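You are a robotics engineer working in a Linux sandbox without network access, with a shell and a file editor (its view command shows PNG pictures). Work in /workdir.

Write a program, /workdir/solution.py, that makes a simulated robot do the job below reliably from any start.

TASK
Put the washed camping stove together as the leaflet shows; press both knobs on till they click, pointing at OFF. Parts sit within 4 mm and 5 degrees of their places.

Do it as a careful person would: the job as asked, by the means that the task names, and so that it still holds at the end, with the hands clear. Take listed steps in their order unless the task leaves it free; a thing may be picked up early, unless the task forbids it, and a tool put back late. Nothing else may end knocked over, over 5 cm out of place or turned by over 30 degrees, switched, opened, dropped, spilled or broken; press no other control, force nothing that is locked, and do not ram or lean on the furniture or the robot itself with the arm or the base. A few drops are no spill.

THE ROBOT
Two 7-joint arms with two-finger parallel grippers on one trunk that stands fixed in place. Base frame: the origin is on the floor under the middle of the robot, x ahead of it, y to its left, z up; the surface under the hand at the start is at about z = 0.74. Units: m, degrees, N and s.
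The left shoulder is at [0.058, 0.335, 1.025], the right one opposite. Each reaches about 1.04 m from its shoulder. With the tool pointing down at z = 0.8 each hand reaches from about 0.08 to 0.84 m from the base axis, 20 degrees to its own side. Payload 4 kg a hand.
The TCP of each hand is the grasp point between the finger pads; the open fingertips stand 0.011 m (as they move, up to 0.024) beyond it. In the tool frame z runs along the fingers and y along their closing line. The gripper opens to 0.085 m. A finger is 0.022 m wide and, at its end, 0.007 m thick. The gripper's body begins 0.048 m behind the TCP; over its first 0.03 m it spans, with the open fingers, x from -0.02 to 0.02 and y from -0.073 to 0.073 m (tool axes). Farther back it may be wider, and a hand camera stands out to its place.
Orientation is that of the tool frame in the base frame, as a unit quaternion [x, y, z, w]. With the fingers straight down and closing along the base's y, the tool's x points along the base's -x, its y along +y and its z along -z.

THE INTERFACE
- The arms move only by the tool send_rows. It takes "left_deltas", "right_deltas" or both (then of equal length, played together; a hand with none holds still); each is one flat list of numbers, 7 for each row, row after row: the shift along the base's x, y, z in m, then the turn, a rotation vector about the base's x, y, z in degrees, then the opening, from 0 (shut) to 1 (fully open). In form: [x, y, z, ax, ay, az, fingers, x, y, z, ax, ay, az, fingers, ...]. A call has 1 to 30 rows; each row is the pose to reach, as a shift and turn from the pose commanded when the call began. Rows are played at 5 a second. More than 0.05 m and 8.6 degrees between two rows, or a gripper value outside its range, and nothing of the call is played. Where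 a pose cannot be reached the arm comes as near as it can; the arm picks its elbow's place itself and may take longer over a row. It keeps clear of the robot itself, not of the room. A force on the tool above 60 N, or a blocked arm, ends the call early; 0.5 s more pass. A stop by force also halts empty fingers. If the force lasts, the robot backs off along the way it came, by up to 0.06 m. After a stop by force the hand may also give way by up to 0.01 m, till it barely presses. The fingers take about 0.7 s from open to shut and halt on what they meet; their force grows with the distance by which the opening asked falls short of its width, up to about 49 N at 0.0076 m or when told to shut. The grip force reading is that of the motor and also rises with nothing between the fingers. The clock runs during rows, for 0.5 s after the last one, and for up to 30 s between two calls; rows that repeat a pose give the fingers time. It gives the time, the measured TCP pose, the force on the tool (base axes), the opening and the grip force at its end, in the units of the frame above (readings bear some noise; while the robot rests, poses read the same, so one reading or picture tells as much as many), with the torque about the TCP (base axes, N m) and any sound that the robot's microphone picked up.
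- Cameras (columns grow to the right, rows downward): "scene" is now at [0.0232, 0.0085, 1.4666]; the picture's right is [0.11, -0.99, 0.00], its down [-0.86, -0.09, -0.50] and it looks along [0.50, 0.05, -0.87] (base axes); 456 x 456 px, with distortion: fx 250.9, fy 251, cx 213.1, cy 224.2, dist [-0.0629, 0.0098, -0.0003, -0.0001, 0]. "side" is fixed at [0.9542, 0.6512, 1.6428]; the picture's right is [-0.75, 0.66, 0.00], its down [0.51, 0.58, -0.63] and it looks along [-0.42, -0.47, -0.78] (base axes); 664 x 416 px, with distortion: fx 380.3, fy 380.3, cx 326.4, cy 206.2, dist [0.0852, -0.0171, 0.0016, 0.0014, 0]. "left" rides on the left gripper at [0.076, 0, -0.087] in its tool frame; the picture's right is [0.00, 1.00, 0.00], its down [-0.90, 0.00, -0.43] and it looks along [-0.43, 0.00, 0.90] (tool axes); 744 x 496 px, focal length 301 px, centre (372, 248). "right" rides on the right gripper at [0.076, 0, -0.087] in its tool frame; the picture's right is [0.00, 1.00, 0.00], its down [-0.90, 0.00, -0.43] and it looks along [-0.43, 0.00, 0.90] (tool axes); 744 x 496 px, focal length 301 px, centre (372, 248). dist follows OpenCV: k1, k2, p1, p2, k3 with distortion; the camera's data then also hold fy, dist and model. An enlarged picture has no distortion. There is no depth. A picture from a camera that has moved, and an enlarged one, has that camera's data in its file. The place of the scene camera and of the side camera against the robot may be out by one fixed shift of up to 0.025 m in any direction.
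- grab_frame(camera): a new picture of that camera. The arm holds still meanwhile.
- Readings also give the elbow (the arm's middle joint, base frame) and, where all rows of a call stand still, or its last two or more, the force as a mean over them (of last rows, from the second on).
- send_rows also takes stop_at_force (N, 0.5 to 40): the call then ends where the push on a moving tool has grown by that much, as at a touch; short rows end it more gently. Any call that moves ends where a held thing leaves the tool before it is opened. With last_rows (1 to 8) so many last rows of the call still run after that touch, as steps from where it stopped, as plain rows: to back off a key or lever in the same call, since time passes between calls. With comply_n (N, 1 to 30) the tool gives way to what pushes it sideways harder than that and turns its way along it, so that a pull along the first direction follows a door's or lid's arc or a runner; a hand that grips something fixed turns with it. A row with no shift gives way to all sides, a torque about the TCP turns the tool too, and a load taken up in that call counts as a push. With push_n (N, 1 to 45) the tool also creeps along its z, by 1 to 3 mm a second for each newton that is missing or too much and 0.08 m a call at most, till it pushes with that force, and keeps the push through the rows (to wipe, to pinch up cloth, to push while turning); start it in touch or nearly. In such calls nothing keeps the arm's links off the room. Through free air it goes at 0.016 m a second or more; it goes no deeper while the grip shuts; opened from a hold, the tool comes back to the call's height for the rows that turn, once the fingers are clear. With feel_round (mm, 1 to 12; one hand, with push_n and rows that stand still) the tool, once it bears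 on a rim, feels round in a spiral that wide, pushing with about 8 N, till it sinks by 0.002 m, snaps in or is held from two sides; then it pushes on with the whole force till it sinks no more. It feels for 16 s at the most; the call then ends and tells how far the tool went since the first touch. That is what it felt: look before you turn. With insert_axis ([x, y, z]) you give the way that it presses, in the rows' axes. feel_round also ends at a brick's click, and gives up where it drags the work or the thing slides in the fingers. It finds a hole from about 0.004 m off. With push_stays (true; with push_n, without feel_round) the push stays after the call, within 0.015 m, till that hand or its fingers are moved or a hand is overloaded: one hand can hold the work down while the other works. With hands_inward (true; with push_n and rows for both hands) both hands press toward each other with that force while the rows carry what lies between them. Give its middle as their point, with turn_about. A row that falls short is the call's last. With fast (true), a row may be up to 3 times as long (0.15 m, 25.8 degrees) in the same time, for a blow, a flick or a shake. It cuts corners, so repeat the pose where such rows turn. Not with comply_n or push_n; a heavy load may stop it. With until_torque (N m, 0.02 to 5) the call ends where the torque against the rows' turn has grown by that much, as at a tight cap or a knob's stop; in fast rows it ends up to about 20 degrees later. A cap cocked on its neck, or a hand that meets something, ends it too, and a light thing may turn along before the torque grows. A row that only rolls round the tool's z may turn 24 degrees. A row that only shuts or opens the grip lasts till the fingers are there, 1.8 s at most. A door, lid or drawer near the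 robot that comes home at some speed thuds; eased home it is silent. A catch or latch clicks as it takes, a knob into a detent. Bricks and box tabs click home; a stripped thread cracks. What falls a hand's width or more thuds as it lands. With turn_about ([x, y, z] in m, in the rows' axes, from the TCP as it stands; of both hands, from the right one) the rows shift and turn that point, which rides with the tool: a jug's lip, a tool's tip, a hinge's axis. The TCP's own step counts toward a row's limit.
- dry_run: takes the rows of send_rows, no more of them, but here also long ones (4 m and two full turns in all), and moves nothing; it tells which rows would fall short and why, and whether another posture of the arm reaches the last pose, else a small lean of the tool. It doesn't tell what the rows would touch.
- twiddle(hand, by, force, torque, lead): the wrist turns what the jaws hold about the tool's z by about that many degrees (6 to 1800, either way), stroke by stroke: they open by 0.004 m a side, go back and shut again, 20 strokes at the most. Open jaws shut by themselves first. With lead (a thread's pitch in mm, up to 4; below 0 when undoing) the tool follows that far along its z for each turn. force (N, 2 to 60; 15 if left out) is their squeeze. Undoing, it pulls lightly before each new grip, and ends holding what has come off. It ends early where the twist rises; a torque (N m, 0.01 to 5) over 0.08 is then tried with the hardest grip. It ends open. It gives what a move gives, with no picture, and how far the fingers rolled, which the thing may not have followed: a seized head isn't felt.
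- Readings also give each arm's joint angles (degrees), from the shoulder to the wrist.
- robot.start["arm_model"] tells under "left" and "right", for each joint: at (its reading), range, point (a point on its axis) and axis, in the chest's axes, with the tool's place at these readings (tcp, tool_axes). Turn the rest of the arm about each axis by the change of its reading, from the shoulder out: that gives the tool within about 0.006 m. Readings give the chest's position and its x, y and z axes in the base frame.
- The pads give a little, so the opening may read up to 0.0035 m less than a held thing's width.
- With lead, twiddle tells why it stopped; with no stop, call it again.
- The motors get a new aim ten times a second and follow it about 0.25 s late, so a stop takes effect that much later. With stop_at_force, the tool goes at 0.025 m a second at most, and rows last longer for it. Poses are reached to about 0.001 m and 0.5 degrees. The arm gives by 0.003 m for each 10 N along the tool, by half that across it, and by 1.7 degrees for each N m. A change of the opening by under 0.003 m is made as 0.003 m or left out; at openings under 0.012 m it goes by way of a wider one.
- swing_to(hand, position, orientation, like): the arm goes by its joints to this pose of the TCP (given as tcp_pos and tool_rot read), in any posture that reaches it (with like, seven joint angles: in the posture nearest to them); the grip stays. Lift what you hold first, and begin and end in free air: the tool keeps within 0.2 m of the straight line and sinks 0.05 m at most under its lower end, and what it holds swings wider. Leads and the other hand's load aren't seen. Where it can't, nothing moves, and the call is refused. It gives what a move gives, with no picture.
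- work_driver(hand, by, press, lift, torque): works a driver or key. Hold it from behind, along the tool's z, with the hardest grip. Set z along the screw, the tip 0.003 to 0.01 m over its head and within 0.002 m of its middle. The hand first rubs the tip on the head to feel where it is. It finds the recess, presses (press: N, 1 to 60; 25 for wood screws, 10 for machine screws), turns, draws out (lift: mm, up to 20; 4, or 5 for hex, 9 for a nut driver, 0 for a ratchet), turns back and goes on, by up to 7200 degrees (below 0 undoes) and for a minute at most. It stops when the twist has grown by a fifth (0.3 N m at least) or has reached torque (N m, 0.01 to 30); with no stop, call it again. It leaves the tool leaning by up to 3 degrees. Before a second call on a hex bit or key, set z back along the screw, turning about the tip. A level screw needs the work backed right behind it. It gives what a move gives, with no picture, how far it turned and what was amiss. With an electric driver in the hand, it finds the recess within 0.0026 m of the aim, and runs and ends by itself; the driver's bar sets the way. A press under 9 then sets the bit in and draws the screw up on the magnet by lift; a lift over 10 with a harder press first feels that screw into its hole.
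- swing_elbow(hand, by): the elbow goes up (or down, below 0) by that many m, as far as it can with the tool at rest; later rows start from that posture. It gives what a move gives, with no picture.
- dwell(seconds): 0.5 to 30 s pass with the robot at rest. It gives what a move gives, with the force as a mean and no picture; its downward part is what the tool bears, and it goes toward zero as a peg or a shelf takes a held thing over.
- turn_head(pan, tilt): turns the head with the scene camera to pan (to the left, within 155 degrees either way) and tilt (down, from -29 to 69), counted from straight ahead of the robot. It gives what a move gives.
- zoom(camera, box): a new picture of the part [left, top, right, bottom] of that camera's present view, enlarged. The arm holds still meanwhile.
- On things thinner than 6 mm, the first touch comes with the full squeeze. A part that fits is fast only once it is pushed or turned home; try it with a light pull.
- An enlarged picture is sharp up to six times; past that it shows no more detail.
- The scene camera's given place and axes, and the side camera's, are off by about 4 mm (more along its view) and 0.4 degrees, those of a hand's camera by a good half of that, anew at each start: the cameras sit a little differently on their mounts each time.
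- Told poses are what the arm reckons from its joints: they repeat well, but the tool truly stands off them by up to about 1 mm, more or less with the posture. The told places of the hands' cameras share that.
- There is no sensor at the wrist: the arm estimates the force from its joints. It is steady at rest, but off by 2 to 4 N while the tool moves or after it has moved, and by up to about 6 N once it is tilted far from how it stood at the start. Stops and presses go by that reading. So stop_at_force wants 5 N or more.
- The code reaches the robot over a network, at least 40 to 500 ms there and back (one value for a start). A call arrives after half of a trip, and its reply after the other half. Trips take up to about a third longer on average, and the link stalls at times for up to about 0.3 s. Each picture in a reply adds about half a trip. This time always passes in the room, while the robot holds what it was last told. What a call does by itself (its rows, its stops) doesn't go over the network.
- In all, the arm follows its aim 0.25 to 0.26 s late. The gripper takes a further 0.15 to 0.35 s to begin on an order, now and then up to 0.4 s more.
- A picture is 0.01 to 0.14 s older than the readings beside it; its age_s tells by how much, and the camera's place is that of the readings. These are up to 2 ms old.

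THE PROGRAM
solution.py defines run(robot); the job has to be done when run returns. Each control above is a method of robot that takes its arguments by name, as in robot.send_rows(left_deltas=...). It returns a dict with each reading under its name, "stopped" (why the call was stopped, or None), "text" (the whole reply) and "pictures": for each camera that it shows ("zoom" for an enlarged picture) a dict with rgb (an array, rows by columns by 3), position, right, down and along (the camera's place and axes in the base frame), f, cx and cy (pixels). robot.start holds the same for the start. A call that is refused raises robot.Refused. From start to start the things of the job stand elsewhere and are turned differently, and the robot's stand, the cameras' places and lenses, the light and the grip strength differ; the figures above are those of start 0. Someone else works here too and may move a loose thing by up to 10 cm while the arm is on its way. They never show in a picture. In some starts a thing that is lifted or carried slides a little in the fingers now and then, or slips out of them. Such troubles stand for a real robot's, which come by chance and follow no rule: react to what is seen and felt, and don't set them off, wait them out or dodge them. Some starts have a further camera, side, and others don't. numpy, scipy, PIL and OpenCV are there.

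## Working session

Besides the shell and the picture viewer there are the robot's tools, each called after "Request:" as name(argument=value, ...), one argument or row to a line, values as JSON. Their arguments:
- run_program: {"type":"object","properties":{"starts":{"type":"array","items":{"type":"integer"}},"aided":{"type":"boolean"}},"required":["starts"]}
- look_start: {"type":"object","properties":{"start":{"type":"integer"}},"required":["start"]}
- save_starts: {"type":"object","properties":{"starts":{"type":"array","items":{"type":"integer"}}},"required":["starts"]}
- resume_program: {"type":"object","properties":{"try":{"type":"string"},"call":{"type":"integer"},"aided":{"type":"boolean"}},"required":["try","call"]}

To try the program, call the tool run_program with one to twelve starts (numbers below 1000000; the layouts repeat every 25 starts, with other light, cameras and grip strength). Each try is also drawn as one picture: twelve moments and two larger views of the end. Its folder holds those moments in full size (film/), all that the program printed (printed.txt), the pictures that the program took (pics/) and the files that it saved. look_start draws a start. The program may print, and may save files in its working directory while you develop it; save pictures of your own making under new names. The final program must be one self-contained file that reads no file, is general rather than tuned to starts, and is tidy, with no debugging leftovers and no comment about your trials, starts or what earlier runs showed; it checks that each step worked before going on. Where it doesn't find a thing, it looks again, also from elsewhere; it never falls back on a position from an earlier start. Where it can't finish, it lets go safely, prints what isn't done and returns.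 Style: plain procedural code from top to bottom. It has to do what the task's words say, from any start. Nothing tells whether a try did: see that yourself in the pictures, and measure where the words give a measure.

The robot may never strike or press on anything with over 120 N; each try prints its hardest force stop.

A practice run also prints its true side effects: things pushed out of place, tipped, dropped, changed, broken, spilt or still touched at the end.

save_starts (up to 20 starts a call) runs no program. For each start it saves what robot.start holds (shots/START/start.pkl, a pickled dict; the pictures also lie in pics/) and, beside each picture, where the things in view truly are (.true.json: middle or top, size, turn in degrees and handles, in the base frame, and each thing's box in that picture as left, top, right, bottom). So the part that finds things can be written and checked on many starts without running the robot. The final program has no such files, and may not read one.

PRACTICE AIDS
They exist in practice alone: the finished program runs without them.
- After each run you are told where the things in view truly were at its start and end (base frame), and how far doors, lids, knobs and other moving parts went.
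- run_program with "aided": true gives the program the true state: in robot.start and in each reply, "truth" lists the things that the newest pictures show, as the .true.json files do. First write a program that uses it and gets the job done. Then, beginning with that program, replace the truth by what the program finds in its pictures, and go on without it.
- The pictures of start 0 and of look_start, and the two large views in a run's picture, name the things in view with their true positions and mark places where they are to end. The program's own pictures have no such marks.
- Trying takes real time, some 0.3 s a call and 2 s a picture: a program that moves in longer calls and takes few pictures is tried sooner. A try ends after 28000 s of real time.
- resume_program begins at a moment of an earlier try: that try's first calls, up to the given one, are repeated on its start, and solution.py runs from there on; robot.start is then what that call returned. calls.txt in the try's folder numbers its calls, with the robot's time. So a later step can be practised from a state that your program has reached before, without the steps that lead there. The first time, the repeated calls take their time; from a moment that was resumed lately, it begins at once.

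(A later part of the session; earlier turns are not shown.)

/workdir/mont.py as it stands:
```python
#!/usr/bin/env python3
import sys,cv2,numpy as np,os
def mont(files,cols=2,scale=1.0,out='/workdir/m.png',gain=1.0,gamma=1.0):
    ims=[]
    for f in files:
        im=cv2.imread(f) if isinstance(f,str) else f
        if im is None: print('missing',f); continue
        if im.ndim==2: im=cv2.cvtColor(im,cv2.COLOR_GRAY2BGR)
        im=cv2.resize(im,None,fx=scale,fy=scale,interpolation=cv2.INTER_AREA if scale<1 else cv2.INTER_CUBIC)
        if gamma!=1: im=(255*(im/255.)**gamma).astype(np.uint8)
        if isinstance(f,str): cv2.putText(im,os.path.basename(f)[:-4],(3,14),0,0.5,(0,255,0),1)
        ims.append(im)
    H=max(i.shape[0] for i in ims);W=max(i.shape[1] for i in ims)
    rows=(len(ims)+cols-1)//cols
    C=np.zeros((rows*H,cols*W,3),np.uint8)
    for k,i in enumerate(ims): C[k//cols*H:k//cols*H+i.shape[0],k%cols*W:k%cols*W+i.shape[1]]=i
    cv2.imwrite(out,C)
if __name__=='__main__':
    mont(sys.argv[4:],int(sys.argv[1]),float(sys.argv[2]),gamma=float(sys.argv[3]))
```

Request:
run_program(
  starts=[3,5,8,10,12,14,15,17,18,19],
  aided=true,
)

```text
start 3: the program ran to its end; ended at 485 s after 291 calls; force stops 0; side effects: none; picture: runs/014_start3/film.png
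truly, at the start (base frame, m): drip ring middle [0.556, 0.225, 0.747], turned -91.0 degrees; large burner body middle [0.515, 0.09, 0.75], turned -90.0 degrees; large flame ring middle [0.517, 0.011, 0.748], turned -106.0 degrees; large burner cap middle [0.488, 0.357, 0.747], turned -146.0 degrees; pan support middle [0.76, 0.197, 0.768], turned -167.0 degrees; wind shield middle [0.746, 0.358, 0.786], turned -66.0 degrees; drip ring middle [0.621, -0.437, 0.747], turned -28.0 degrees; small burner body middle [0.464, -0.356, 0.75], turned 111.0 degrees; small flame ring middle [0.536, -0.267, 0.748], turned -73.0 degrees; small burner cap middle [0.58, -0.577, 0.747], turned -149.0 degrees; pan support middle [0.837, -0.403, 0.768], turned 75.0 degrees; wind shield middle [0.776, -0.565, 0.786], turned -82.0 degrees; stove knob middle [0.493, -0.072, 0.75], turned 123.0 degrees; stove knob middle [0.554, -0.081, 0.75], turned -174.0 degrees
truly, at the end (base frame, m): drip ring middle [0.723, -0.006, 0.805], turned -60.0 degrees; large burner body middle [0.723, -0.005, 0.813], turned -90.0 degrees; large flame ring middle [0.724, -0.005, 0.825], turned -120.0 degrees; large burner cap middle [0.723, -0.005, 0.835], turned -180.0 degrees; pan support middle [0.724, -0.005, 0.826], turned 180.0 degrees; wind shield middle [0.714, 0.086, 0.84], turned -90.0 degrees; drip ring middle [0.723, -0.195, 0.805], turned -1.0 degrees; small burner body middle [0.724, -0.195, 0.813], turned 120.0 degrees; small flame ring middle [0.724, -0.195, 0.825], turned -69.0 degrees; small burner cap middle [0.724, -0.195, 0.835], turned -110.0 degrees; pan support middle [0.724, -0.193, 0.826], turned 90.0 degrees; wind shield middle [0.714, -0.286, 0.84], turned -90.0 degrees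; stove knob middle [0.62, -0.068, 0.812], turned -90.0 degrees; stove knob middle [0.62, -0.132, 0.812], turned -85.0 degrees

start 5: the program ran to its end; ended at 446 s after 284 calls; force stops 0; side effects: none; picture: runs/014_start5/film.png
truly, at the start (base frame, m): drip ring middle [0.419, 0.391, 0.747], turned 61.0 degrees; large burner body middle [0.472, 0.227, 0.75], turned -105.0 degrees; large flame ring middle [0.434, 0.061, 0.748], turned -85.0 degrees; large burner cap middle [0.57, 0.517, 0.747], turned -42.0 degrees; pan support middle [0.659, 0.252, 0.768], turned -111.0 degrees; wind shield middle [0.642, 0.395, 0.786], turned -90.0 degrees; drip ring middle [0.452, -0.347, 0.747], turned -64.0 degrees; small burner body middle [0.506, -0.596, 0.75], turned 152.0 degrees; small flame ring middle [0.4, -0.148, 0.748], turned -94.0 degrees; small burner cap middle [0.717, -0.564, 0.747], turned -9.0 degrees; pan support middle [0.645, -0.35, 0.768], turned -70.0 degrees; wind shield middle [0.582, -0.476, 0.786], turned -88.0 degrees; stove knob middle [0.396, -0.019, 0.75], turned 29.0 degrees; stove knob middle [0.432, -0.08, 0.75], turned -34.0 degrees; camping stove middle [0.607, -0.05, 0.781], turned -90.0 degrees; shield stand middle [0.582, -0.476, 0.755], turned -88.0 degrees
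truly, at the end (base frame, m): drip ring middle [0.624, 0.044, 0.805], turned 1.0 degrees; large burner body middle [0.624, 0.045, 0.813], turned -121.0 degrees; large flame ring middle [0.623, 0.045, 0.825], turned -90.0 degrees; large burner cap middle [0.624, 0.045, 0.835], turned -90.0 degrees; pan support middle [0.624, 0.045, 0.826], turned 180.0 degrees; wind shield middle [0.613, 0.136, 0.84], turned -90.0 degrees; drip ring middle [0.623, -0.145, 0.805], turned -49.0 degrees; small burner body middle [0.624, -0.145, 0.813], turned -160.0 degrees; small flame ring middle [0.624, -0.145, 0.825], turned -100.0 degrees; small burner cap middle [0.624, -0.145, 0.835], turned 30.0 degrees; pan support middle [0.623, -0.144, 0.826], turned 0.0 degrees; wind shield middle [0.614, -0.236, 0.84], turned -90.0 degrees; stove knob middle [0.52, -0.018, 0.812], turned -90.0 degrees; stove knob middle [0.52, -0.082, 0.812], turned -91.0 degrees; shield stand middle [0.582, -0.476, 0.755], turned -88.0 degrees

start 8: the program ran to its end; ended at 599 s after 317 calls; force stops 0; side effects: none; picture: runs/014_start8/film.png
truly, at the start (base frame, m): drip ring middle [0.558, 0.352, 0.747], turned 77.0 degrees; large burner body middle [0.503, 0.237, 0.75], turned -97.0 degrees; large flame ring middle [0.494, 0.153, 0.748], turned -94.0 degrees; large burner cap middle [0.562, 0.6, 0.747], turned -86.0 degrees; pan support middle [0.798, 0.336, 0.768], turned -180.0 degrees; wind shield middle [0.63, 0.493, 0.786], turned -99.0 degrees; drip ring middle [0.517, -0.317, 0.747], turned 25.0 degrees; small burner body middle [0.585, -0.479, 0.75], turned 174.0 degrees; small flame ring middle [0.547, -0.141, 0.748], turned -128.0 degrees; small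 burner cap middle [0.464, -0.155, 0.747], turned -76.0 degrees; pan support middle [0.742, -0.253, 0.768], turned -69.0 degrees; wind shield middle [0.705, -0.375, 0.786], turned -90.0 degrees; stove knob middle [0.528, 0.065, 0.75], turned -105.0 degrees; stove knob middle [0.523, 0.0, 0.75], turned 91.0 degrees; shield stand middle [0.63, 0.493, 0.755], turned -99.0 degrees; camping stove middle [0.708, 0.05, 0.781], turned -90.0 degrees
truly, at the end (base frame, m): drip ring middle [0.723, 0.145, 0.805], turned 50.0 degrees; large burner body middle [0.725, 0.145, 0.813], turned -110.0 degrees; large flame ring middle [0.725, 0.145, 0.825], turned -91.0 degrees; large burner cap middle [0.724, 0.145, 0.835], turned -130.0 degrees; pan support middle [0.724, 0.145, 0.826], turned 180.0 degrees; wind shield middle [0.715, 0.234, 0.841], turned -90.0 degrees; drip ring middle [0.724, -0.045, 0.805], turned 81.0 degrees; small burner body middle [0.616, -0.437, 0.76], turned 100.0 degrees; small flame ring middle [0.724, -0.044, 0.811], turned -130.0 degrees; small burner cap middle [0.723, -0.044, 0.823], turned -81.0 degrees; pan support middle [0.724, -0.044, 0.826], turned 0.0 degrees; wind shield middle [0.715, -0.136, 0.84], turned -90.0 degrees; stove knob middle [0.62, 0.082, 0.812], turned -90.0 degrees; stove knob middle [0.62, 0.018, 0.812], turned -91.0 degrees; shield stand middle [0.629, 0.494, 0.755], turned -99.0 degrees

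start 10: the program ran to its end; ended at 505 s after 308 calls; force stops 0; side effects: none; picture: runs/014_start10/film.png
truly, at the start (base frame, m): drip ring middle [0.589, 0.245, 0.747], turned -97.0 degrees; large burner body middle [0.523, 0.367, 0.75], turned -73.0 degrees; large flame ring middle [0.505, 0.07, 0.748], turned -126.0 degrees; large burner cap middle [0.573, 0.488, 0.747], turned -59.0 degrees; pan support middle [0.795, 0.27, 0.768], turned 175.0 degrees; wind shield middle [0.705, 0.375, 0.786], turned -90.0 degrees; drip ring middle [0.504, -0.371, 0.747], turned -92.0 degrees; small burner body middle [0.625, -0.541, 0.75], turned 16.0 degrees; small flame ring middle [0.547, -0.18, 0.748], turned -29.0 degrees; small burner cap middle [0.549, -0.6, 0.747], turned -6.0 degrees; pan support middle [0.923, -0.357, 0.768], turned 167.0 degrees; wind shield middle [0.677, -0.429, 0.786], turned -111.0 degrees; stove knob middle [0.531, -0.034, 0.75], turned 106.0 degrees; stove knob middle [0.503, -0.104, 0.75], turned 43.0 degrees; camping stove middle [0.707, -0.05, 0.781], turned -90.0 degrees; shield stand middle [0.677, -0.429, 0.755], turned -111.0 degrees
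truly, at the end (base frame, m): drip ring middle [0.724, 0.045, 0.805], turned -149.0 degrees; large burner body middle [0.724, 0.045, 0.813], turned -99.0 degrees; large flame ring middle [0.724, 0.045, 0.825], turned -120.0 degrees; large burner cap middle [0.723, 0.045, 0.835], turned -100.0 degrees; pan support middle [0.724, 0.045, 0.826], turned 91.0 degrees; wind shield middle [0.714, 0.136, 0.84], turned -90.0 degrees; drip ring middle [0.723, -0.144, 0.805], turned -60.0 degrees; small burner body middle [0.723, -0.145, 0.813], turned 63.0 degrees; small flame ring middle [0.723, -0.145, 0.825], turned -29.0 degrees; small burner cap middle [0.723, -0.144, 0.835], turned 51.0 degrees; pan support middle [0.723, -0.145, 0.826], turned 180.0 degrees; wind shield middle [0.713, -0.236, 0.84], turned -90.0 degrees; stove knob middle [0.62, -0.018, 0.812], turned -90.0 degrees; stove knob middle [0.62, -0.082, 0.812], turned -89.0 degrees

start 12: the program ran to its end; ended at 466 s after 292 calls; force stops 0; side effects: none; picture: runs/014_start12/film.png
truly, at the start (base frame, m): drip ring middle [0.531, 0.355, 0.747], turned -95.0 degrees; large burner body middle [0.412, 0.317, 0.75], turned -47.0 degrees; large flame ring middle [0.495, -0.115, 0.748], turned 176.0 degrees; large burner cap middle [0.529, 0.562, 0.747], turned -180.0 degrees; pan support middle [0.695, 0.35, 0.768], turned -110.0 degrees; wind shield middle [0.701, 0.474, 0.786], turned -91.0 degrees; drip ring middle [0.494, -0.243, 0.747], turned -163.0 degrees; small burner body middle [0.448, 0.039, 0.75], turned -103.0 degrees; small flame ring middle [0.416, -0.104, 0.748], turned -86.0 degrees; small burner cap middle [0.58, -0.41, 0.747], turned -98.0 degrees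; pan support middle [0.695, -0.25, 0.768], turned -70.0 degrees; wind shield middle [0.711, -0.401, 0.786], turned -89.0 degrees; stove knob middle [0.455, 0.19, 0.75], turned -147.0 degrees; stove knob middle [0.439, 0.119, 0.75], turned 162.0 degrees; camping stove middle [0.658, 0.05, 0.781], turned -90.0 degrees; shield stand middle [0.701, 0.474, 0.755], turned -91.0 degrees
truly, at the end (base frame, m): drip ring middle [0.675, 0.145, 0.805], turned -110.0 degrees; large burner body middle [0.674, 0.145, 0.813], turned -62.0 degrees; large flame ring middle [0.674, 0.145, 0.825], turned 170.0 degrees; large burner cap middle [0.674, 0.144, 0.835], turned 130.0 degrees; pan support middle [0.674, 0.145, 0.826], turned 180.0 degrees; wind shield middle [0.665, 0.236, 0.84], turned -90.0 degrees; drip ring middle [0.674, -0.045, 0.805], turned -141.0 degrees; small burner body middle [0.674, -0.045, 0.813], turned -141.0 degrees; small flame ring middle [0.675, -0.046, 0.825], turned -100.0 degrees; small burner cap middle [0.674, -0.046, 0.835], turned -70.0 degrees; pan support middle [0.675, -0.045, 0.826], turned 0.0 degrees; wind shield middle [0.665, -0.136, 0.84], turned -90.0 degrees; stove knob middle [0.57, 0.082, 0.812], turned -90.0 degrees; stove knob middle [0.57, 0.018, 0.812], turned -87.0 degrees

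start 14: the program ran to its end; ended at 452 s after 291 calls; force stops 0; side effects: none; picture: runs/014_start14/film.png
truly, at the start (base frame, m): drip ring middle [0.513, 0.2, 0.747], turned -91.0 degrees; large burner body middle [0.513, 0.075, 0.75], turned -80.0 degrees; large flame ring middle [0.518, -0.27, 0.748], turned 91.0 degrees; large burner cap middle [0.566, 0.332, 0.747], turned 11.0 degrees; pan support middle [0.745, 0.2, 0.768], turned -110.0 degrees; wind shield middle [0.822, 0.332, 0.786], turned -82.0 degrees; drip ring middle [0.58, -0.395, 0.747], turned -90.0 degrees; small burner body middle [0.464, -0.16, 0.75], turned -86.0 degrees; small flame ring middle [0.488, -0.397, 0.748], turned 91.0 degrees; small burner cap middle [0.536, -0.506, 0.747], turned 144.0 degrees; pan support middle [0.731, -0.414, 0.768], turned 101.0 degrees; wind shield middle [0.667, -0.534, 0.786], turned -92.0 degrees; stove knob middle [0.471, 0.001, 0.75], turned 171.0 degrees; stove knob middle [0.524, -0.143, 0.75], turned 146.0 degrees; camping stove middle [0.707, -0.1, 0.781], turned -90.0 degrees; shield stand middle [0.667, -0.534, 0.755], turned -92.0 degrees
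truly, at the end (base frame, m): drip ring middle [0.723, -0.004, 0.805], turned -60.0 degrees; large burner body middle [0.724, -0.005, 0.813], turned -79.0 degrees; large flame ring middle [0.723, -0.005, 0.825], turned 110.0 degrees; large burner cap middle [0.723, -0.004, 0.835], turned -20.0 degrees; pan support middle [0.724, -0.005, 0.826], turned 180.0 degrees; wind shield middle [0.713, 0.086, 0.84], turned -90.0 degrees; drip ring middle [0.724, -0.195, 0.805], turned -70.0 degrees; small burner body middle [0.723, -0.195, 0.813], turned -99.0 degrees; small flame ring middle [0.723, -0.195, 0.825], turned 110.0 degrees; small burner cap middle [0.724, -0.195, 0.835], turned 171.0 degrees; pan support middle [0.724, -0.195, 0.826], turned -180.0 degrees; wind shield middle [0.714, -0.287, 0.84], turned -90.0 degrees; stove knob middle [0.62, -0.068, 0.812], turned -91.0 degrees; stove knob middle [0.62, -0.132, 0.812], turned -89.0 degrees; shield stand middle [0.667, -0.535, 0.755], turned -92.0 degrees

start 15: the program crashed; ended at 28 s after 16 calls; force stops 0; side effects: none; picture: runs/014_start15/film.png
truly, at the start (base frame, m): drip ring middle [0.725, 0.412, 0.747], turned 180.0 degrees; large burner body middle [0.553, 0.345, 0.75], turned -105.0 degrees; large flame ring middle [0.521, 0.234, 0.748], turned -151.0 degrees; large burner cap middle [0.522, 0.585, 0.747], turned 64.0 degrees; pan support middle [0.963, 0.395, 0.768], turned -20.0 degrees; wind shield middle [0.666, 0.544, 0.786], turned -80.0 degrees; drip ring middle [0.546, -0.192, 0.747], turned -79.0 degrees; small burner body middle [0.529, -0.306, 0.75], turned -7.0 degrees; small flame ring middle [0.522, -0.047, 0.748], turned 108.0 degrees;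 small burner cap middle [0.673, -0.429, 0.747], turned 77.0 degrees; pan support middle [0.745, -0.2, 0.768], turned -70.0 degrees; wind shield middle [0.747, -0.356, 0.786], turned -93.0 degrees; stove knob middle [0.542, 0.133, 0.75], turned -39.0 degrees; stove knob middle [0.529, 0.057, 0.75], turned -56.0 degrees; camping stove middle [0.708, 0.1, 0.781], turned -90.0 degrees; shield stand middle [0.666, 0.544, 0.755], turned -80.0 degrees
truly, at the end (base frame, m): drip ring middle [0.725, 0.412, 0.747], turned 180.0 degrees; large burner body middle [0.553, 0.345, 0.75], turned -105.0 degrees; large flame ring middle [0.521, 0.234, 0.748], turned -151.0 degrees; large burner cap middle [0.522, 0.585, 0.747], turned 64.0 degrees; pan support middle [0.963, 0.395, 0.768], turned -20.0 degrees; wind shield middle [0.666, 0.544, 0.786], turned -80.0 degrees; drip ring middle [0.546, -0.192, 0.747], turned -79.0 degrees; small burner body middle [0.529, -0.306, 0.75], turned -7.0 degrees; small flame ring middle [0.522, -0.047, 0.748], turned 108.0 degrees; small burner cap middle [0.673, -0.429, 0.747], turned 77.0 degrees; pan support middle [0.745, -0.2, 0.768], turned -70.0 degrees; wind shield middle [0.747, -0.356, 0.786], turned -93.0 degrees; stove knob middle [0.542, 0.133, 0.75], turned -39.0 degrees; stove knob middle [0.529, 0.057, 0.75], turned -56.0 degrees; camping stove middle [0.708, 0.1, 0.781], turned -90.0 degrees; stove leaflet middle [0.987, 0.063, 0.873], turned -99.0 degrees
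Traceback (most recent call last):
  File "solution.py", line 537, in run
    with open('log.txt','w') as f, contextlib.redirect_stdout(f): _run(_Spy(robot))
                                                                  ~~~~^^^^^^^^^^^^^
  File "solution.py", line 497, in run
    survey()
    ~~~~~~^^
  File "solution.py", line 419, in survey
    view(h,spot,240,off); world.tag='calib'; take_picture(h,spot,150)
    ~~~~^^^^^^^^^^^^^^^^
  File "solution.py", line 431, in view
    rise(hand); move(hand,tools[np.argmin(costs)])
                ~~~~^^^^^^^^^^^^^^^^^^^^^^^^^^^^^^
  File "solution.py", line 181, in move
    travel({hand: goals}, pace)
    ~~~~~~^^^^^^^^^^^^^^^^^^^^^
  File "solution.py", line 177, in travel
    raise Trouble(f"the {hand} arm fell short of its goal")
<run_path>.Trouble: the left arm fell short of its goal

start 17: the program ran to its end; ended at 570 s after 320 calls; force stops 0; side effects: none; picture: runs/014_start17/film.png
truly, at the start (base frame, m): drip ring middle [0.647, 0.334, 0.747], turned -93.0 degrees; large burner body middle [0.501, 0.233, 0.75], turned -76.0 degrees; large flame ring middle [0.538, 0.145, 0.748], turned -12.0 degrees; large burner cap middle [0.496, 0.481, 0.747], turned -98.0 degrees; pan support middle [0.874, 0.369, 0.768], turned 174.0 degrees; wind shield middle [0.632, 0.498, 0.786], turned -117.0 degrees; drip ring middle [0.58, -0.245, 0.747], turned -90.0 degrees; small burner body middle [0.544, -0.345, 0.75], turned -47.0 degrees; small flame ring middle [0.52, -0.139, 0.748], turned -80.0 degrees; small burner cap middle [0.847, -0.475, 0.747], turned -179.0 degrees; pan support middle [0.745, -0.25, 0.768], turned -70.0 degrees; wind shield middle [0.732, -0.377, 0.786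], turned -90.0 degrees; stove knob middle [0.508, 0.067, 0.75], turned 53.0 degrees; stove knob middle [0.526, -0.02, 0.75], turned 89.0 degrees; camping stove middle [0.708, 0.05, 0.781], turned -90.0 degrees; shield stand middle [0.632, 0.498, 0.755], turned -117.0 degrees
truly, at the end (base frame, m): drip ring middle [0.724, 0.145, 0.805], turned -78.0 degrees; large burner body middle [0.724, 0.144, 0.813], turned -120.0 degrees; large flame ring middle [0.725, 0.144, 0.825], turned -9.0 degrees; large burner cap middle [0.724, 0.144, 0.835], turned -140.0 degrees; pan support middle [0.724, 0.144, 0.826], turned 90.0 degrees; wind shield middle [0.713, 0.236, 0.84], turned -90.0 degrees; drip ring middle [0.725, -0.045, 0.805], turned -39.0 degrees; small burner body middle [0.724, -0.046, 0.813], turned -29.0 degrees; small flame ring middle [0.724, -0.045, 0.825], turned -81.0 degrees; small burner cap middle [0.724, -0.046, 0.835], turned -150.0 degrees; pan support middle [0.724, -0.044, 0.826], turned 0.0 degrees; wind shield middle [0.715, -0.136, 0.84], turned -90.0 degrees; stove knob middle [0.62, 0.082, 0.812], turned -84.0 degrees; stove knob middle [0.62, 0.018, 0.812], turned -92.0 degrees; shield stand middle [0.632, 0.498, 0.755], turned -117.0 degrees

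start 18: the program ran to its end; ended at 544 s after 297 calls; force stops 0; side effects: none; picture: runs/014_start18/film.png
truly, at the start (base frame, m): drip ring middle [0.498, 0.406, 0.747], turned -117.0 degrees; large burner body middle [0.507, 0.219, 0.75], turned -91.0 degrees; large flame ring middle [0.547, 0.145, 0.748], turned -88.0 degrees; large burner cap middle [0.601, 0.557, 0.747], turned 76.0 degrees; pan support middle [0.681, 0.347, 0.768], turned -175.0 degrees; wind shield middle [0.719, 0.472, 0.786], turned -88.0 degrees; drip ring middle [0.599, -0.243, 0.747], turned -87.0 degrees; small burner body middle [0.527, -0.374, 0.75], turned -14.0 degrees; small flame ring middle [0.463, -0.165, 0.748], turned 89.0 degrees; small burner cap middle [0.657, -0.454, 0.747], turned 150.0 degrees; pan support middle [0.778, -0.241, 0.768], turned -82.0 degrees; wind shield middle [0.686, -0.367, 0.786], turned -93.0 degrees; stove knob middle [0.542, -0.016, 0.75], turned -115.0 degrees; stove knob middle [0.537, -0.145, 0.75], turned -150.0 degrees; shield stand middle [0.686, -0.367, 0.755], turned -93.0 degrees; camping stove middle [0.708, 0.05, 0.781], turned -90.0 degrees
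truly, at the end (base frame, m): drip ring middle [0.725, 0.145, 0.805], turned -150.0 degrees; large burner body middle [0.725, 0.145, 0.813], turned -95.0 degrees; large flame ring middle [0.725, 0.145, 0.825], turned -90.0 degrees; large burner cap middle [0.725, 0.145, 0.835], turned 35.0 degrees; pan support middle [0.724, 0.144, 0.826], turned 180.0 degrees; wind shield middle [0.714, 0.236, 0.84], turned -90.0 degrees; drip ring middle [0.724, -0.044, 0.805], turned -41.0 degrees; small burner body middle [0.724, -0.045, 0.813], turned 7.0 degrees; small flame ring middle [0.724, -0.044, 0.825], turned 93.0 degrees; small burner cap middle [0.724, -0.044, 0.835], turned -175.0 degrees; pan support middle [0.724, -0.045, 0.826], turned 0.0 degrees; wind shield middle [0.715, -0.135, 0.841], turned -90.0 degrees; stove knob middle [0.62, 0.082, 0.812], turned -93.0 degrees; stove knob middle [0.62, 0.018, 0.812], turned -90.0 degrees

start 19: the program ran to its end; ended at 471 s after 302 calls; force stops 0; side effects: none; picture: runs/014_start19/film.png
truly, at the start (base frame, m): drip ring middle [0.614, 0.36, 0.747], turned -88.0 degrees; large burner body middle [0.57, 0.242, 0.75], turned -91.0 degrees; large flame ring middle [0.585, 0.166, 0.748], turned -88.0 degrees; large burner cap middle [0.556, 0.504, 0.747], turned -151.0 degrees; pan support middle [0.795, 0.353, 0.768], turned -107.0 degrees; wind shield middle [0.706, 0.518, 0.786], turned -87.0 degrees; drip ring middle [0.625, -0.254, 0.747], turned -89.0 degrees; small burner body middle [0.521, -0.285, 0.75], turned 158.0 degrees; small flame ring middle [0.591, -0.072, 0.748], turned 57.0 degrees; small burner cap middle [0.525, -0.38, 0.747], turned 176.0 degrees;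 pan support middle [0.795, -0.25, 0.768], turned -70.0 degrees; wind shield middle [0.674, -0.394, 0.786], turned -103.0 degrees; stove knob middle [0.55, 0.001, 0.75], turned -107.0 degrees; stove knob middle [0.535, 0.063, 0.75], turned 171.0 degrees; shield stand middle [0.706, 0.518, 0.755], turned -87.0 degrees; camping stove middle [0.757, 0.05, 0.781], turned -90.0 degrees
truly, at the end (base frame, m): drip ring middle [0.774, 0.145, 0.805], turned -60.0 degrees; large burner body middle [0.774, 0.145, 0.813], turned -69.0 degrees; large flame ring middle [0.773, 0.146, 0.825], turned -80.0 degrees; large burner cap middle [0.773, 0.146, 0.835], turned -179.0 degrees; pan support middle [0.774, 0.146, 0.826], turned -180.0 degrees; wind shield middle [0.764, 0.236, 0.84], turned -90.0 degrees; drip ring middle [0.773, -0.045, 0.805], turned -10.0 degrees; small burner body middle [0.773, -0.045, 0.813], turned 170.0 degrees; small flame ring middle [0.773, -0.046, 0.825], turned 50.0 degrees; small burner cap middle [0.773, -0.046, 0.835], turned -156.0 degrees; pan support middle [0.774, -0.044, 0.826], turned 0.0 degrees; wind shield middle [0.763, -0.136, 0.84], turned -90.0 degrees; stove knob middle [0.67, 0.018, 0.812], turned -90.0 degrees; stove knob middle [0.67, 0.082, 0.812], turned -89.0 degrees
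```

```bash
cd /workdir; for d in runs/014_*; do echo "== $d"; grep -v "SLID .* drip ring \[.\{1,5\} .\{1,5\} *-\?[01]\.[0-9]\] tilt [01]" $d/log.txt | grep -v "dz -\?0\.[0-9] w" | sed -e 's/; the commanded pose is now the measured one//' | cut -c1-150; done
```

```text
== runs/014_start10
  SLID hover drip ring [-0.8 -2.9 -0. ] tilt 1 w 2.0 clock 66.7
  SLID lifted drip ring [-0.6  3.3  0. ] tilt 0 w 2.3 clock 94.1
MOVED (low) small burner cap ([0.477, -0.649, 0.747], -7.0, 0)
  SLID lifted small burner cap [0.1 1.5 0.7] tilt 0 w 43.6 clock 280.8
  SLID hover knob [-2.2  0.3 -0. ] tilt 0 w 31.099999999999998 clock 431.0
== runs/014_start12
  SLID lifted large flame ring [ 0.1  1.6 -0.4] tilt 1 w 57.2 clock 187.8
  SLID hover knob [1.6 0.6 0.1] tilt 0 w 31.6 clock 372.9
knob left 0 dz 8.5 w 32.0
== runs/014_start14
  SLID hover large burner body [ 1.  -0.8  1.1] tilt 0 w 55.300000000000004 clock 121.4
== runs/014_start15
== runs/014_start17
TROUBLE drip ring stopped in row 5 (right hand): the held thing left the tool 102.9 []
  tcp [ 560.2 -190.5  869. ] from [ 580. -245.  740.] w 0.0
  now ([0.576, -0.233, 0.747], -90.0, 0)
MOVED (low) large burner body ([0.536, 0.298, 0.75], -77.0, 0)
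TROUBLE large burner body stopped in row 5 (left hand): the held thing left the tool 154.1 []
  tcp [534.7 298.2 858.9] from [536. 298. 740.] w 35.9
  now ([0.539, 0.303, 0.75], -106.0, 0)
  SLID hover pan support [-0.9 -2.   0.2] tilt 0 w 4.7 clock 405.0
knob left 0 dz 8.9 w 31.6
knob right 0 dz 8.4 w 31.6
wind shield right 10 dz 24.3 w 2.7
  NOT SEATED ([0.714, -0.136, 0.864], -90.0, 4)
== runs/014_start18
small burner cap right 10 dz 1.0 w 43.7
knob left 0 dz 8.0 w 31.9
wind shield left 10 dz 24.0 w 2.7
  NOT SEATED ([0.715, -0.135, 0.841], -90.0, 3)
== runs/014_start19
  SLID lifted large burner body [ 0.1  1.6 -0.5] tilt 0 w 55.9 clock 121.9
  SLID hover large burner body [ 0.3  1.8 -0.2] tilt 0 w 55.9 clock 124.4
TROUBLE small flame ring stopped in row 5 (right hand): the held thing left the tool 208.1 []
  tcp [586.8 -74.3 861.9] from [591. -72. 740.] w 0.0
  now ([0.605, -0.1, 0.748], 56.0, 0)
  SLID hover large burner cap [ 0.6  1.4 -0.6] tilt 0 w 58.8 clock 251.3
  SLID hover pan support [-1.2  1.3  0.5] tilt 0 w 4.7 clock 314.5
  SLID hover pan support [-1.2 -1.3  0.4] tilt 0 w 4.7 clock 344.6
  SLID lifted knob [0.6 1.8 0.1] tilt 0 w 31.2 clock 371.9
  SLID hover knob [ 0.7  1.5 -0.1] tilt 0 w 31.2 clock 376.8
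== runs/014_start3
  SLID hover pan support [-1.2 -1.1  0.5] tilt 0 w 4.8999999999999995 clock 338.4
knob right 30 dz 8.5 w 31.5
== runs/014_start5
  SLID lifted drip ring [0.4 1.9 0. ] tilt 0 w 2.0 clock 90.7
knob right 0 dz 8.1 w 32.0
== runs/014_start8
TROUBLE drip ring stopped in row 5 (right hand): the held thing left the tool 109.1 []
  tcp [ 501.5 -260.6  857.8] from [ 517. -317.  740.] w 0.0
  now ([0.516, -0.312, 0.747], 25.0, 0)
drip ring right 0 dz -1.1 w 2.0
   [heard: thud at 196.3 in travel]
TROUBLE small burner body stopped in row 4 (right hand): the held thing left the tool 196.3 ['heard: thud']
  tcp [ 598.1 -405.6  873.3] from [ 585. -479.  740.] w 26.4
  now ([0.616, -0.437, 0.76], 100.0, 90)
small flame ring right 10 dz -6.9 w 42.0
  NOT SEATED ([0.724, -0.044, 0.811], -130.0, 0)
TROUBLE large burner cap stopped in row 5 (left hand): the held thing left the tool 283.0 []
  tcp [560.6 600.  854.1] from [562. 600. 740.] w 8.0
  now ([0.571, 0.601, 0.747], -82.0, 0)
small burner cap right 10 dz -6.7 w 43.2
  NOT SEATED ([0.723, -0.044, 0.823], -81.0, 0)
knob right 0 dz 8.0 w 32.0
TROUBLE wind shield stopped in row 5 (left hand): the held thing left the tool 526.1 []
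  tcp [628.3 494.  919.6] from [630. 493. 744.] w 0.0
  now ([0.629, 0.494, 0.786], -99.0, 0)
  SLID hover wind shield [-0.4  0.4 -4.5] tilt 0 w 2.8 clock 544.6
wind shield left 5 dz 5.2 w 2.8
  NOT SEATED ([0.715, 0.234, 0.841], -90.0, 3)
```

```bash
cd /workdir; cat > ds.py <<'EOF'
import pickle,glob,cv2,numpy as np
from mont import mont
def load(f):
    d=pickle.load(open(f,'rb')); d['shot']['rgb']=cv2.imdecode(d['shot'].pop('png'),1); d['f']=f; return d
_idx={}
def index(run):
    if run not in _idx: _idx[run]=[(f,pickle.load(open(f,'rb'))['tag']) for f in sorted(glob.glob(run+'/pic*.pkl'))]
    return _idx[run]
def pics(pattern,*words):
    for run in sorted(glob.glob('/workdir/runs/'+pattern)):
        for f,t in index(run):
            if all(w in t for w in words): yield load(f)
def label(d,im=None,txt=''):
    im=(d['shot']['rgb'][:,:,::-1] if im is None else im).copy()
    cv2.putText(im,d['f'].split('/')[-2][4:]+' '+d['f'][-7:-4]+' '+d['tag']+' '+txt,(4,26),0,.8,(0,255,0),2); return im
if __name__=='__main__':
    import sys
    L=list(pics(sys.argv[1],*sys.argv[4:])); n=int(sys.argv[2]); c=int(sys.argv[3])
    L=[L[i] for i in np.linspace(0,len(L)-1,min(n,len(L))).astype(int)]
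    mont([label(d) for d in L],c,2/c,'/workdir/m.png',gamma=.8)
EOF
python3 ds.py '01[34]_*' 35 5 hover
```

```text
(no output)
```

View /workdir/m.png

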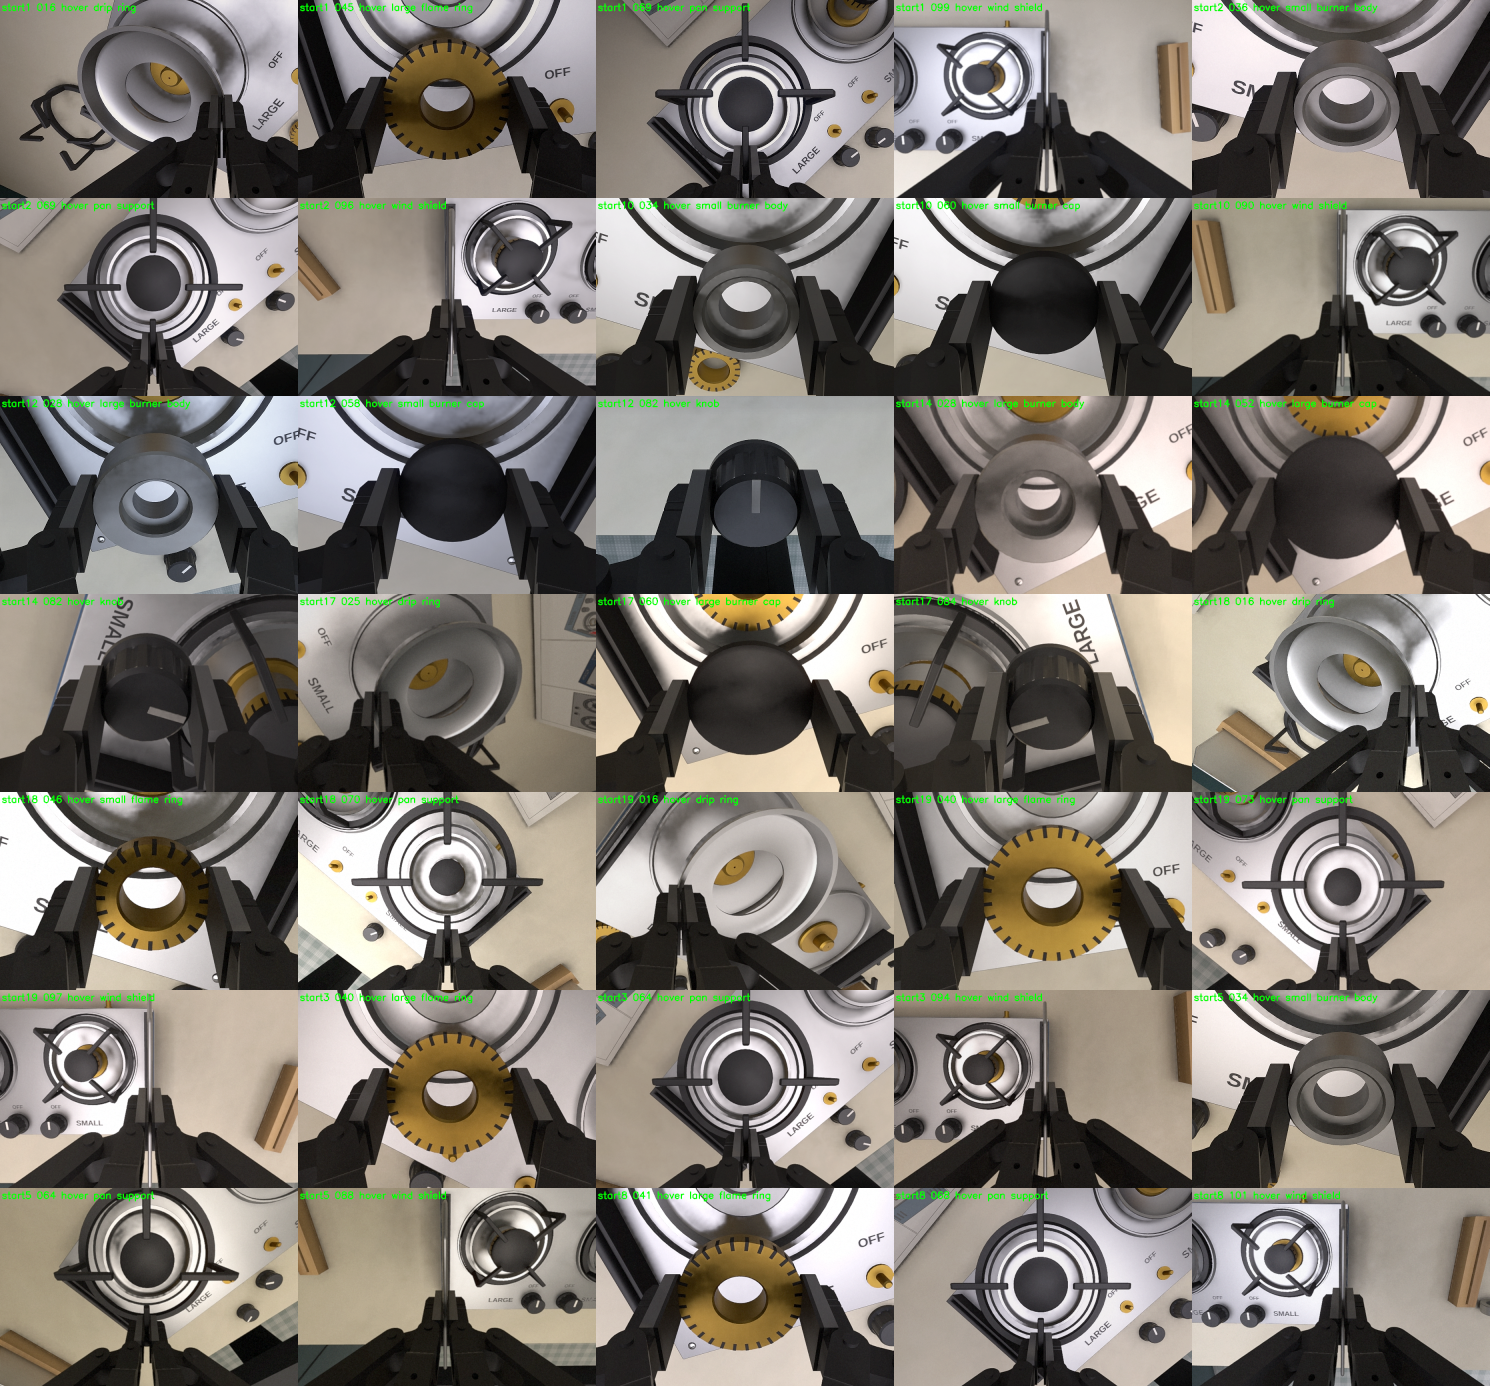

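```bash
cd /workdir; ls; ls runs; cd src; wc -l *; cat a_head.py b_kinds.py
```

```text
ba0.py
cal.pkl
ds.py
g1.npy
g1.py
g2.py
g3.py
g4.py
g5.py
g6.py
geo.py
lay.py
lib0.py
lib1.py
m.png
m1.png
mech.py
mech0.py
mont.py
o_bodyL.png
o_bodyS.png
o_capL.png
o_capS.png
o_drip.png
o_flameL.png
o_flameS.png
o_knob.png
o_knob2.png
o_pan.png
o_rim.png
o_shield.png
o_slot.png
o_slot2.png
o_spindle.png
pics
plantest.py
q.py
runs
shots
solution.py
src
start0
t1.py
truthlib.py
003_start0
004_start0
005_start0
006_start0
007_start1
008_start0
008_start1
008_start15
009_start0
010_start0
011_start0
012_start1
012_start2
013_start1
013_start2
014_start10
014_start12
014_start14
014_start15
014_start17
014_start18
014_start19
014_start3
014_start5
014_start8
  102 a_head.py
   12 b_kinds.py
  141 c_motion.py
   19 d_pic.py
  116 e_plan.py
  118 f_stub.py
   23 z_log.py
  531 total
"""Put the camping stove together in the leaflet's order.

Lengths are in millimetres and angles in degrees.  Poses are 4 x 4 matrices in the base frame; a part's own frame has
its origin in the middle of its underside.  The stove's frame lies on the deck, midway between the two jets.
"""
from types import SimpleNamespace as Record

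import cv2
import numpy as np
from scipy.optimize import least_squares
from scipy.spatial.transform import Rotation

HANDS = ("left", "right")
SIDE = {"left": 1, "right": -1}
SHOULDER = {hand: np.array([60.0, 330.0 * SIDE[hand], 1025.0]) for hand in HANDS}
UPPER_ARM, FOREARM, WRIST_TO_TCP = 421.0, 314.0, 309.5
FULL_OPENING = 85.0
CAMERA_PLACE = np.array([76.0, 0.0, -87.0])
CAMERA_AXES = np.array([[0, 1, 0], [-0.903, 0, -0.43], [-0.43, 0, 0.903]]).T
CAMERA_FOCUS, CAMERA_SIZE = 301.0, (744, 496)
USUAL_TABLE_HEIGHT = 740.0
DECK_HEIGHT = 58.0
JET_Y, SPINDLE_X, SPINDLE_Y, CHANNEL_X, CHANNEL_Y = 95.0, -103.7, 32.0, -9.5, 187.0

world = Record()


class Trouble(Exception):
    """A step did not work out; the message tells how."""


# ---------------------------------------------------------------- geometry

def sin(angle):
    return np.sin(np.radians(angle))


def cos(angle):
    return np.cos(np.radians(angle))


def wrap(angle, period=360):
    return (angle + period / 2) % period - period / 2


def shift(x=0.0, y=0.0, z=0.0):
    pose = np.eye(4)
    pose[:3, 3] = x, y, z
    return pose


def turn(axis, angle):
    pose = np.eye(4)
    pose[:3, :3] = Rotation.from_euler(axis, angle, degrees=True).as_matrix()
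    return pose


def frame(position, yaw=0.0):
    return shift(*position) @ turn("z", yaw)


def apply(pose, points):
    """Points (n x 3) moved by one pose or by each of many."""
    return points @ np.swapaxes(pose[..., :3, :3], -1, -2) + pose[..., None, :3, 3]


def place_of(pose):
    return pose[..., :3, 3]


def yaw_of(pose):
    return np.degrees(np.arctan2(pose[..., 1, 0], pose[..., 0, 0]))


def tilt_of(pose):
    return np.degrees(np.arccos(np.clip(pose[2, 2], -1, 1)))


def gap_between(a, b):
    """Level distance of two poses."""
    return np.linalg.norm(place_of(a)[:2] - place_of(b)[:2])


def stance(lean, roll=0.0):
    """The tool pointing down with its camera ahead, the fingers leaning forward."""
    return turn("x", roll) @ turn("y", -lean) @ turn("x", 180)


def heading_of(tool):
    return np.degrees(np.arctan2(tool[..., 0, 1], -tool[..., 1, 1]))


def bearing(hand, position):
    offset = position - SHOULDER[hand]
    return np.degrees(np.arctan2(offset[..., 1], offset[..., 0]))


def tip_length(opening):
    """How far the fingertips stand beyond the TCP."""
    return np.sqrt(57.5 ** 2 - (opening / 2 - 5.65) ** 2) - 33.0


def make_kind(name, radius, height, width, holds, seat, entry, gap=6, symmetry=10, grip_step=10, back=55):
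    return Record(**locals())


DRIP = make_kind("drip ring", 57, 14, 4, [(0, 55, 7, -9), (0, -55, 7, 9)], 0, 14, gap=5, back=0)
BODIES = [make_kind(size + " burner body", r, 20, 2 * r, [(0, 0, 6, 0)], 5, 13) for size, r in (("large", 28), ("small", 20))]
FLAMES = [make_kind(size + " flame ring", r, 16, 2 * r, [(0, 0, 6.5, 0)], 19, 6) for size, r in (("large", 29), ("small", 21))]
CAPS = [make_kind(size + " burner cap", r, 15, 2 * r, [(0, 0, 6, 0)], 29, 6) for size, r in (("large", 30), ("small", 22))]
PAN = make_kind("pan support", 68.5, 56, 4.5, [(-50, 0, 38, 0)], 0, 15, gap=8, symmetry=90, grip_step=90, back=0)
KNOB = make_kind("knob", 18, 21, 31.5, [(0, 0, 6, 0)], 3, 11, symmetry=360, back=35)
SHIELD = make_kind("wind shield", 75, 85, 3, [(0, 0, 63, 0)], 0, 24, gap=8, symmetry=180, grip_step=180, back=0)
```

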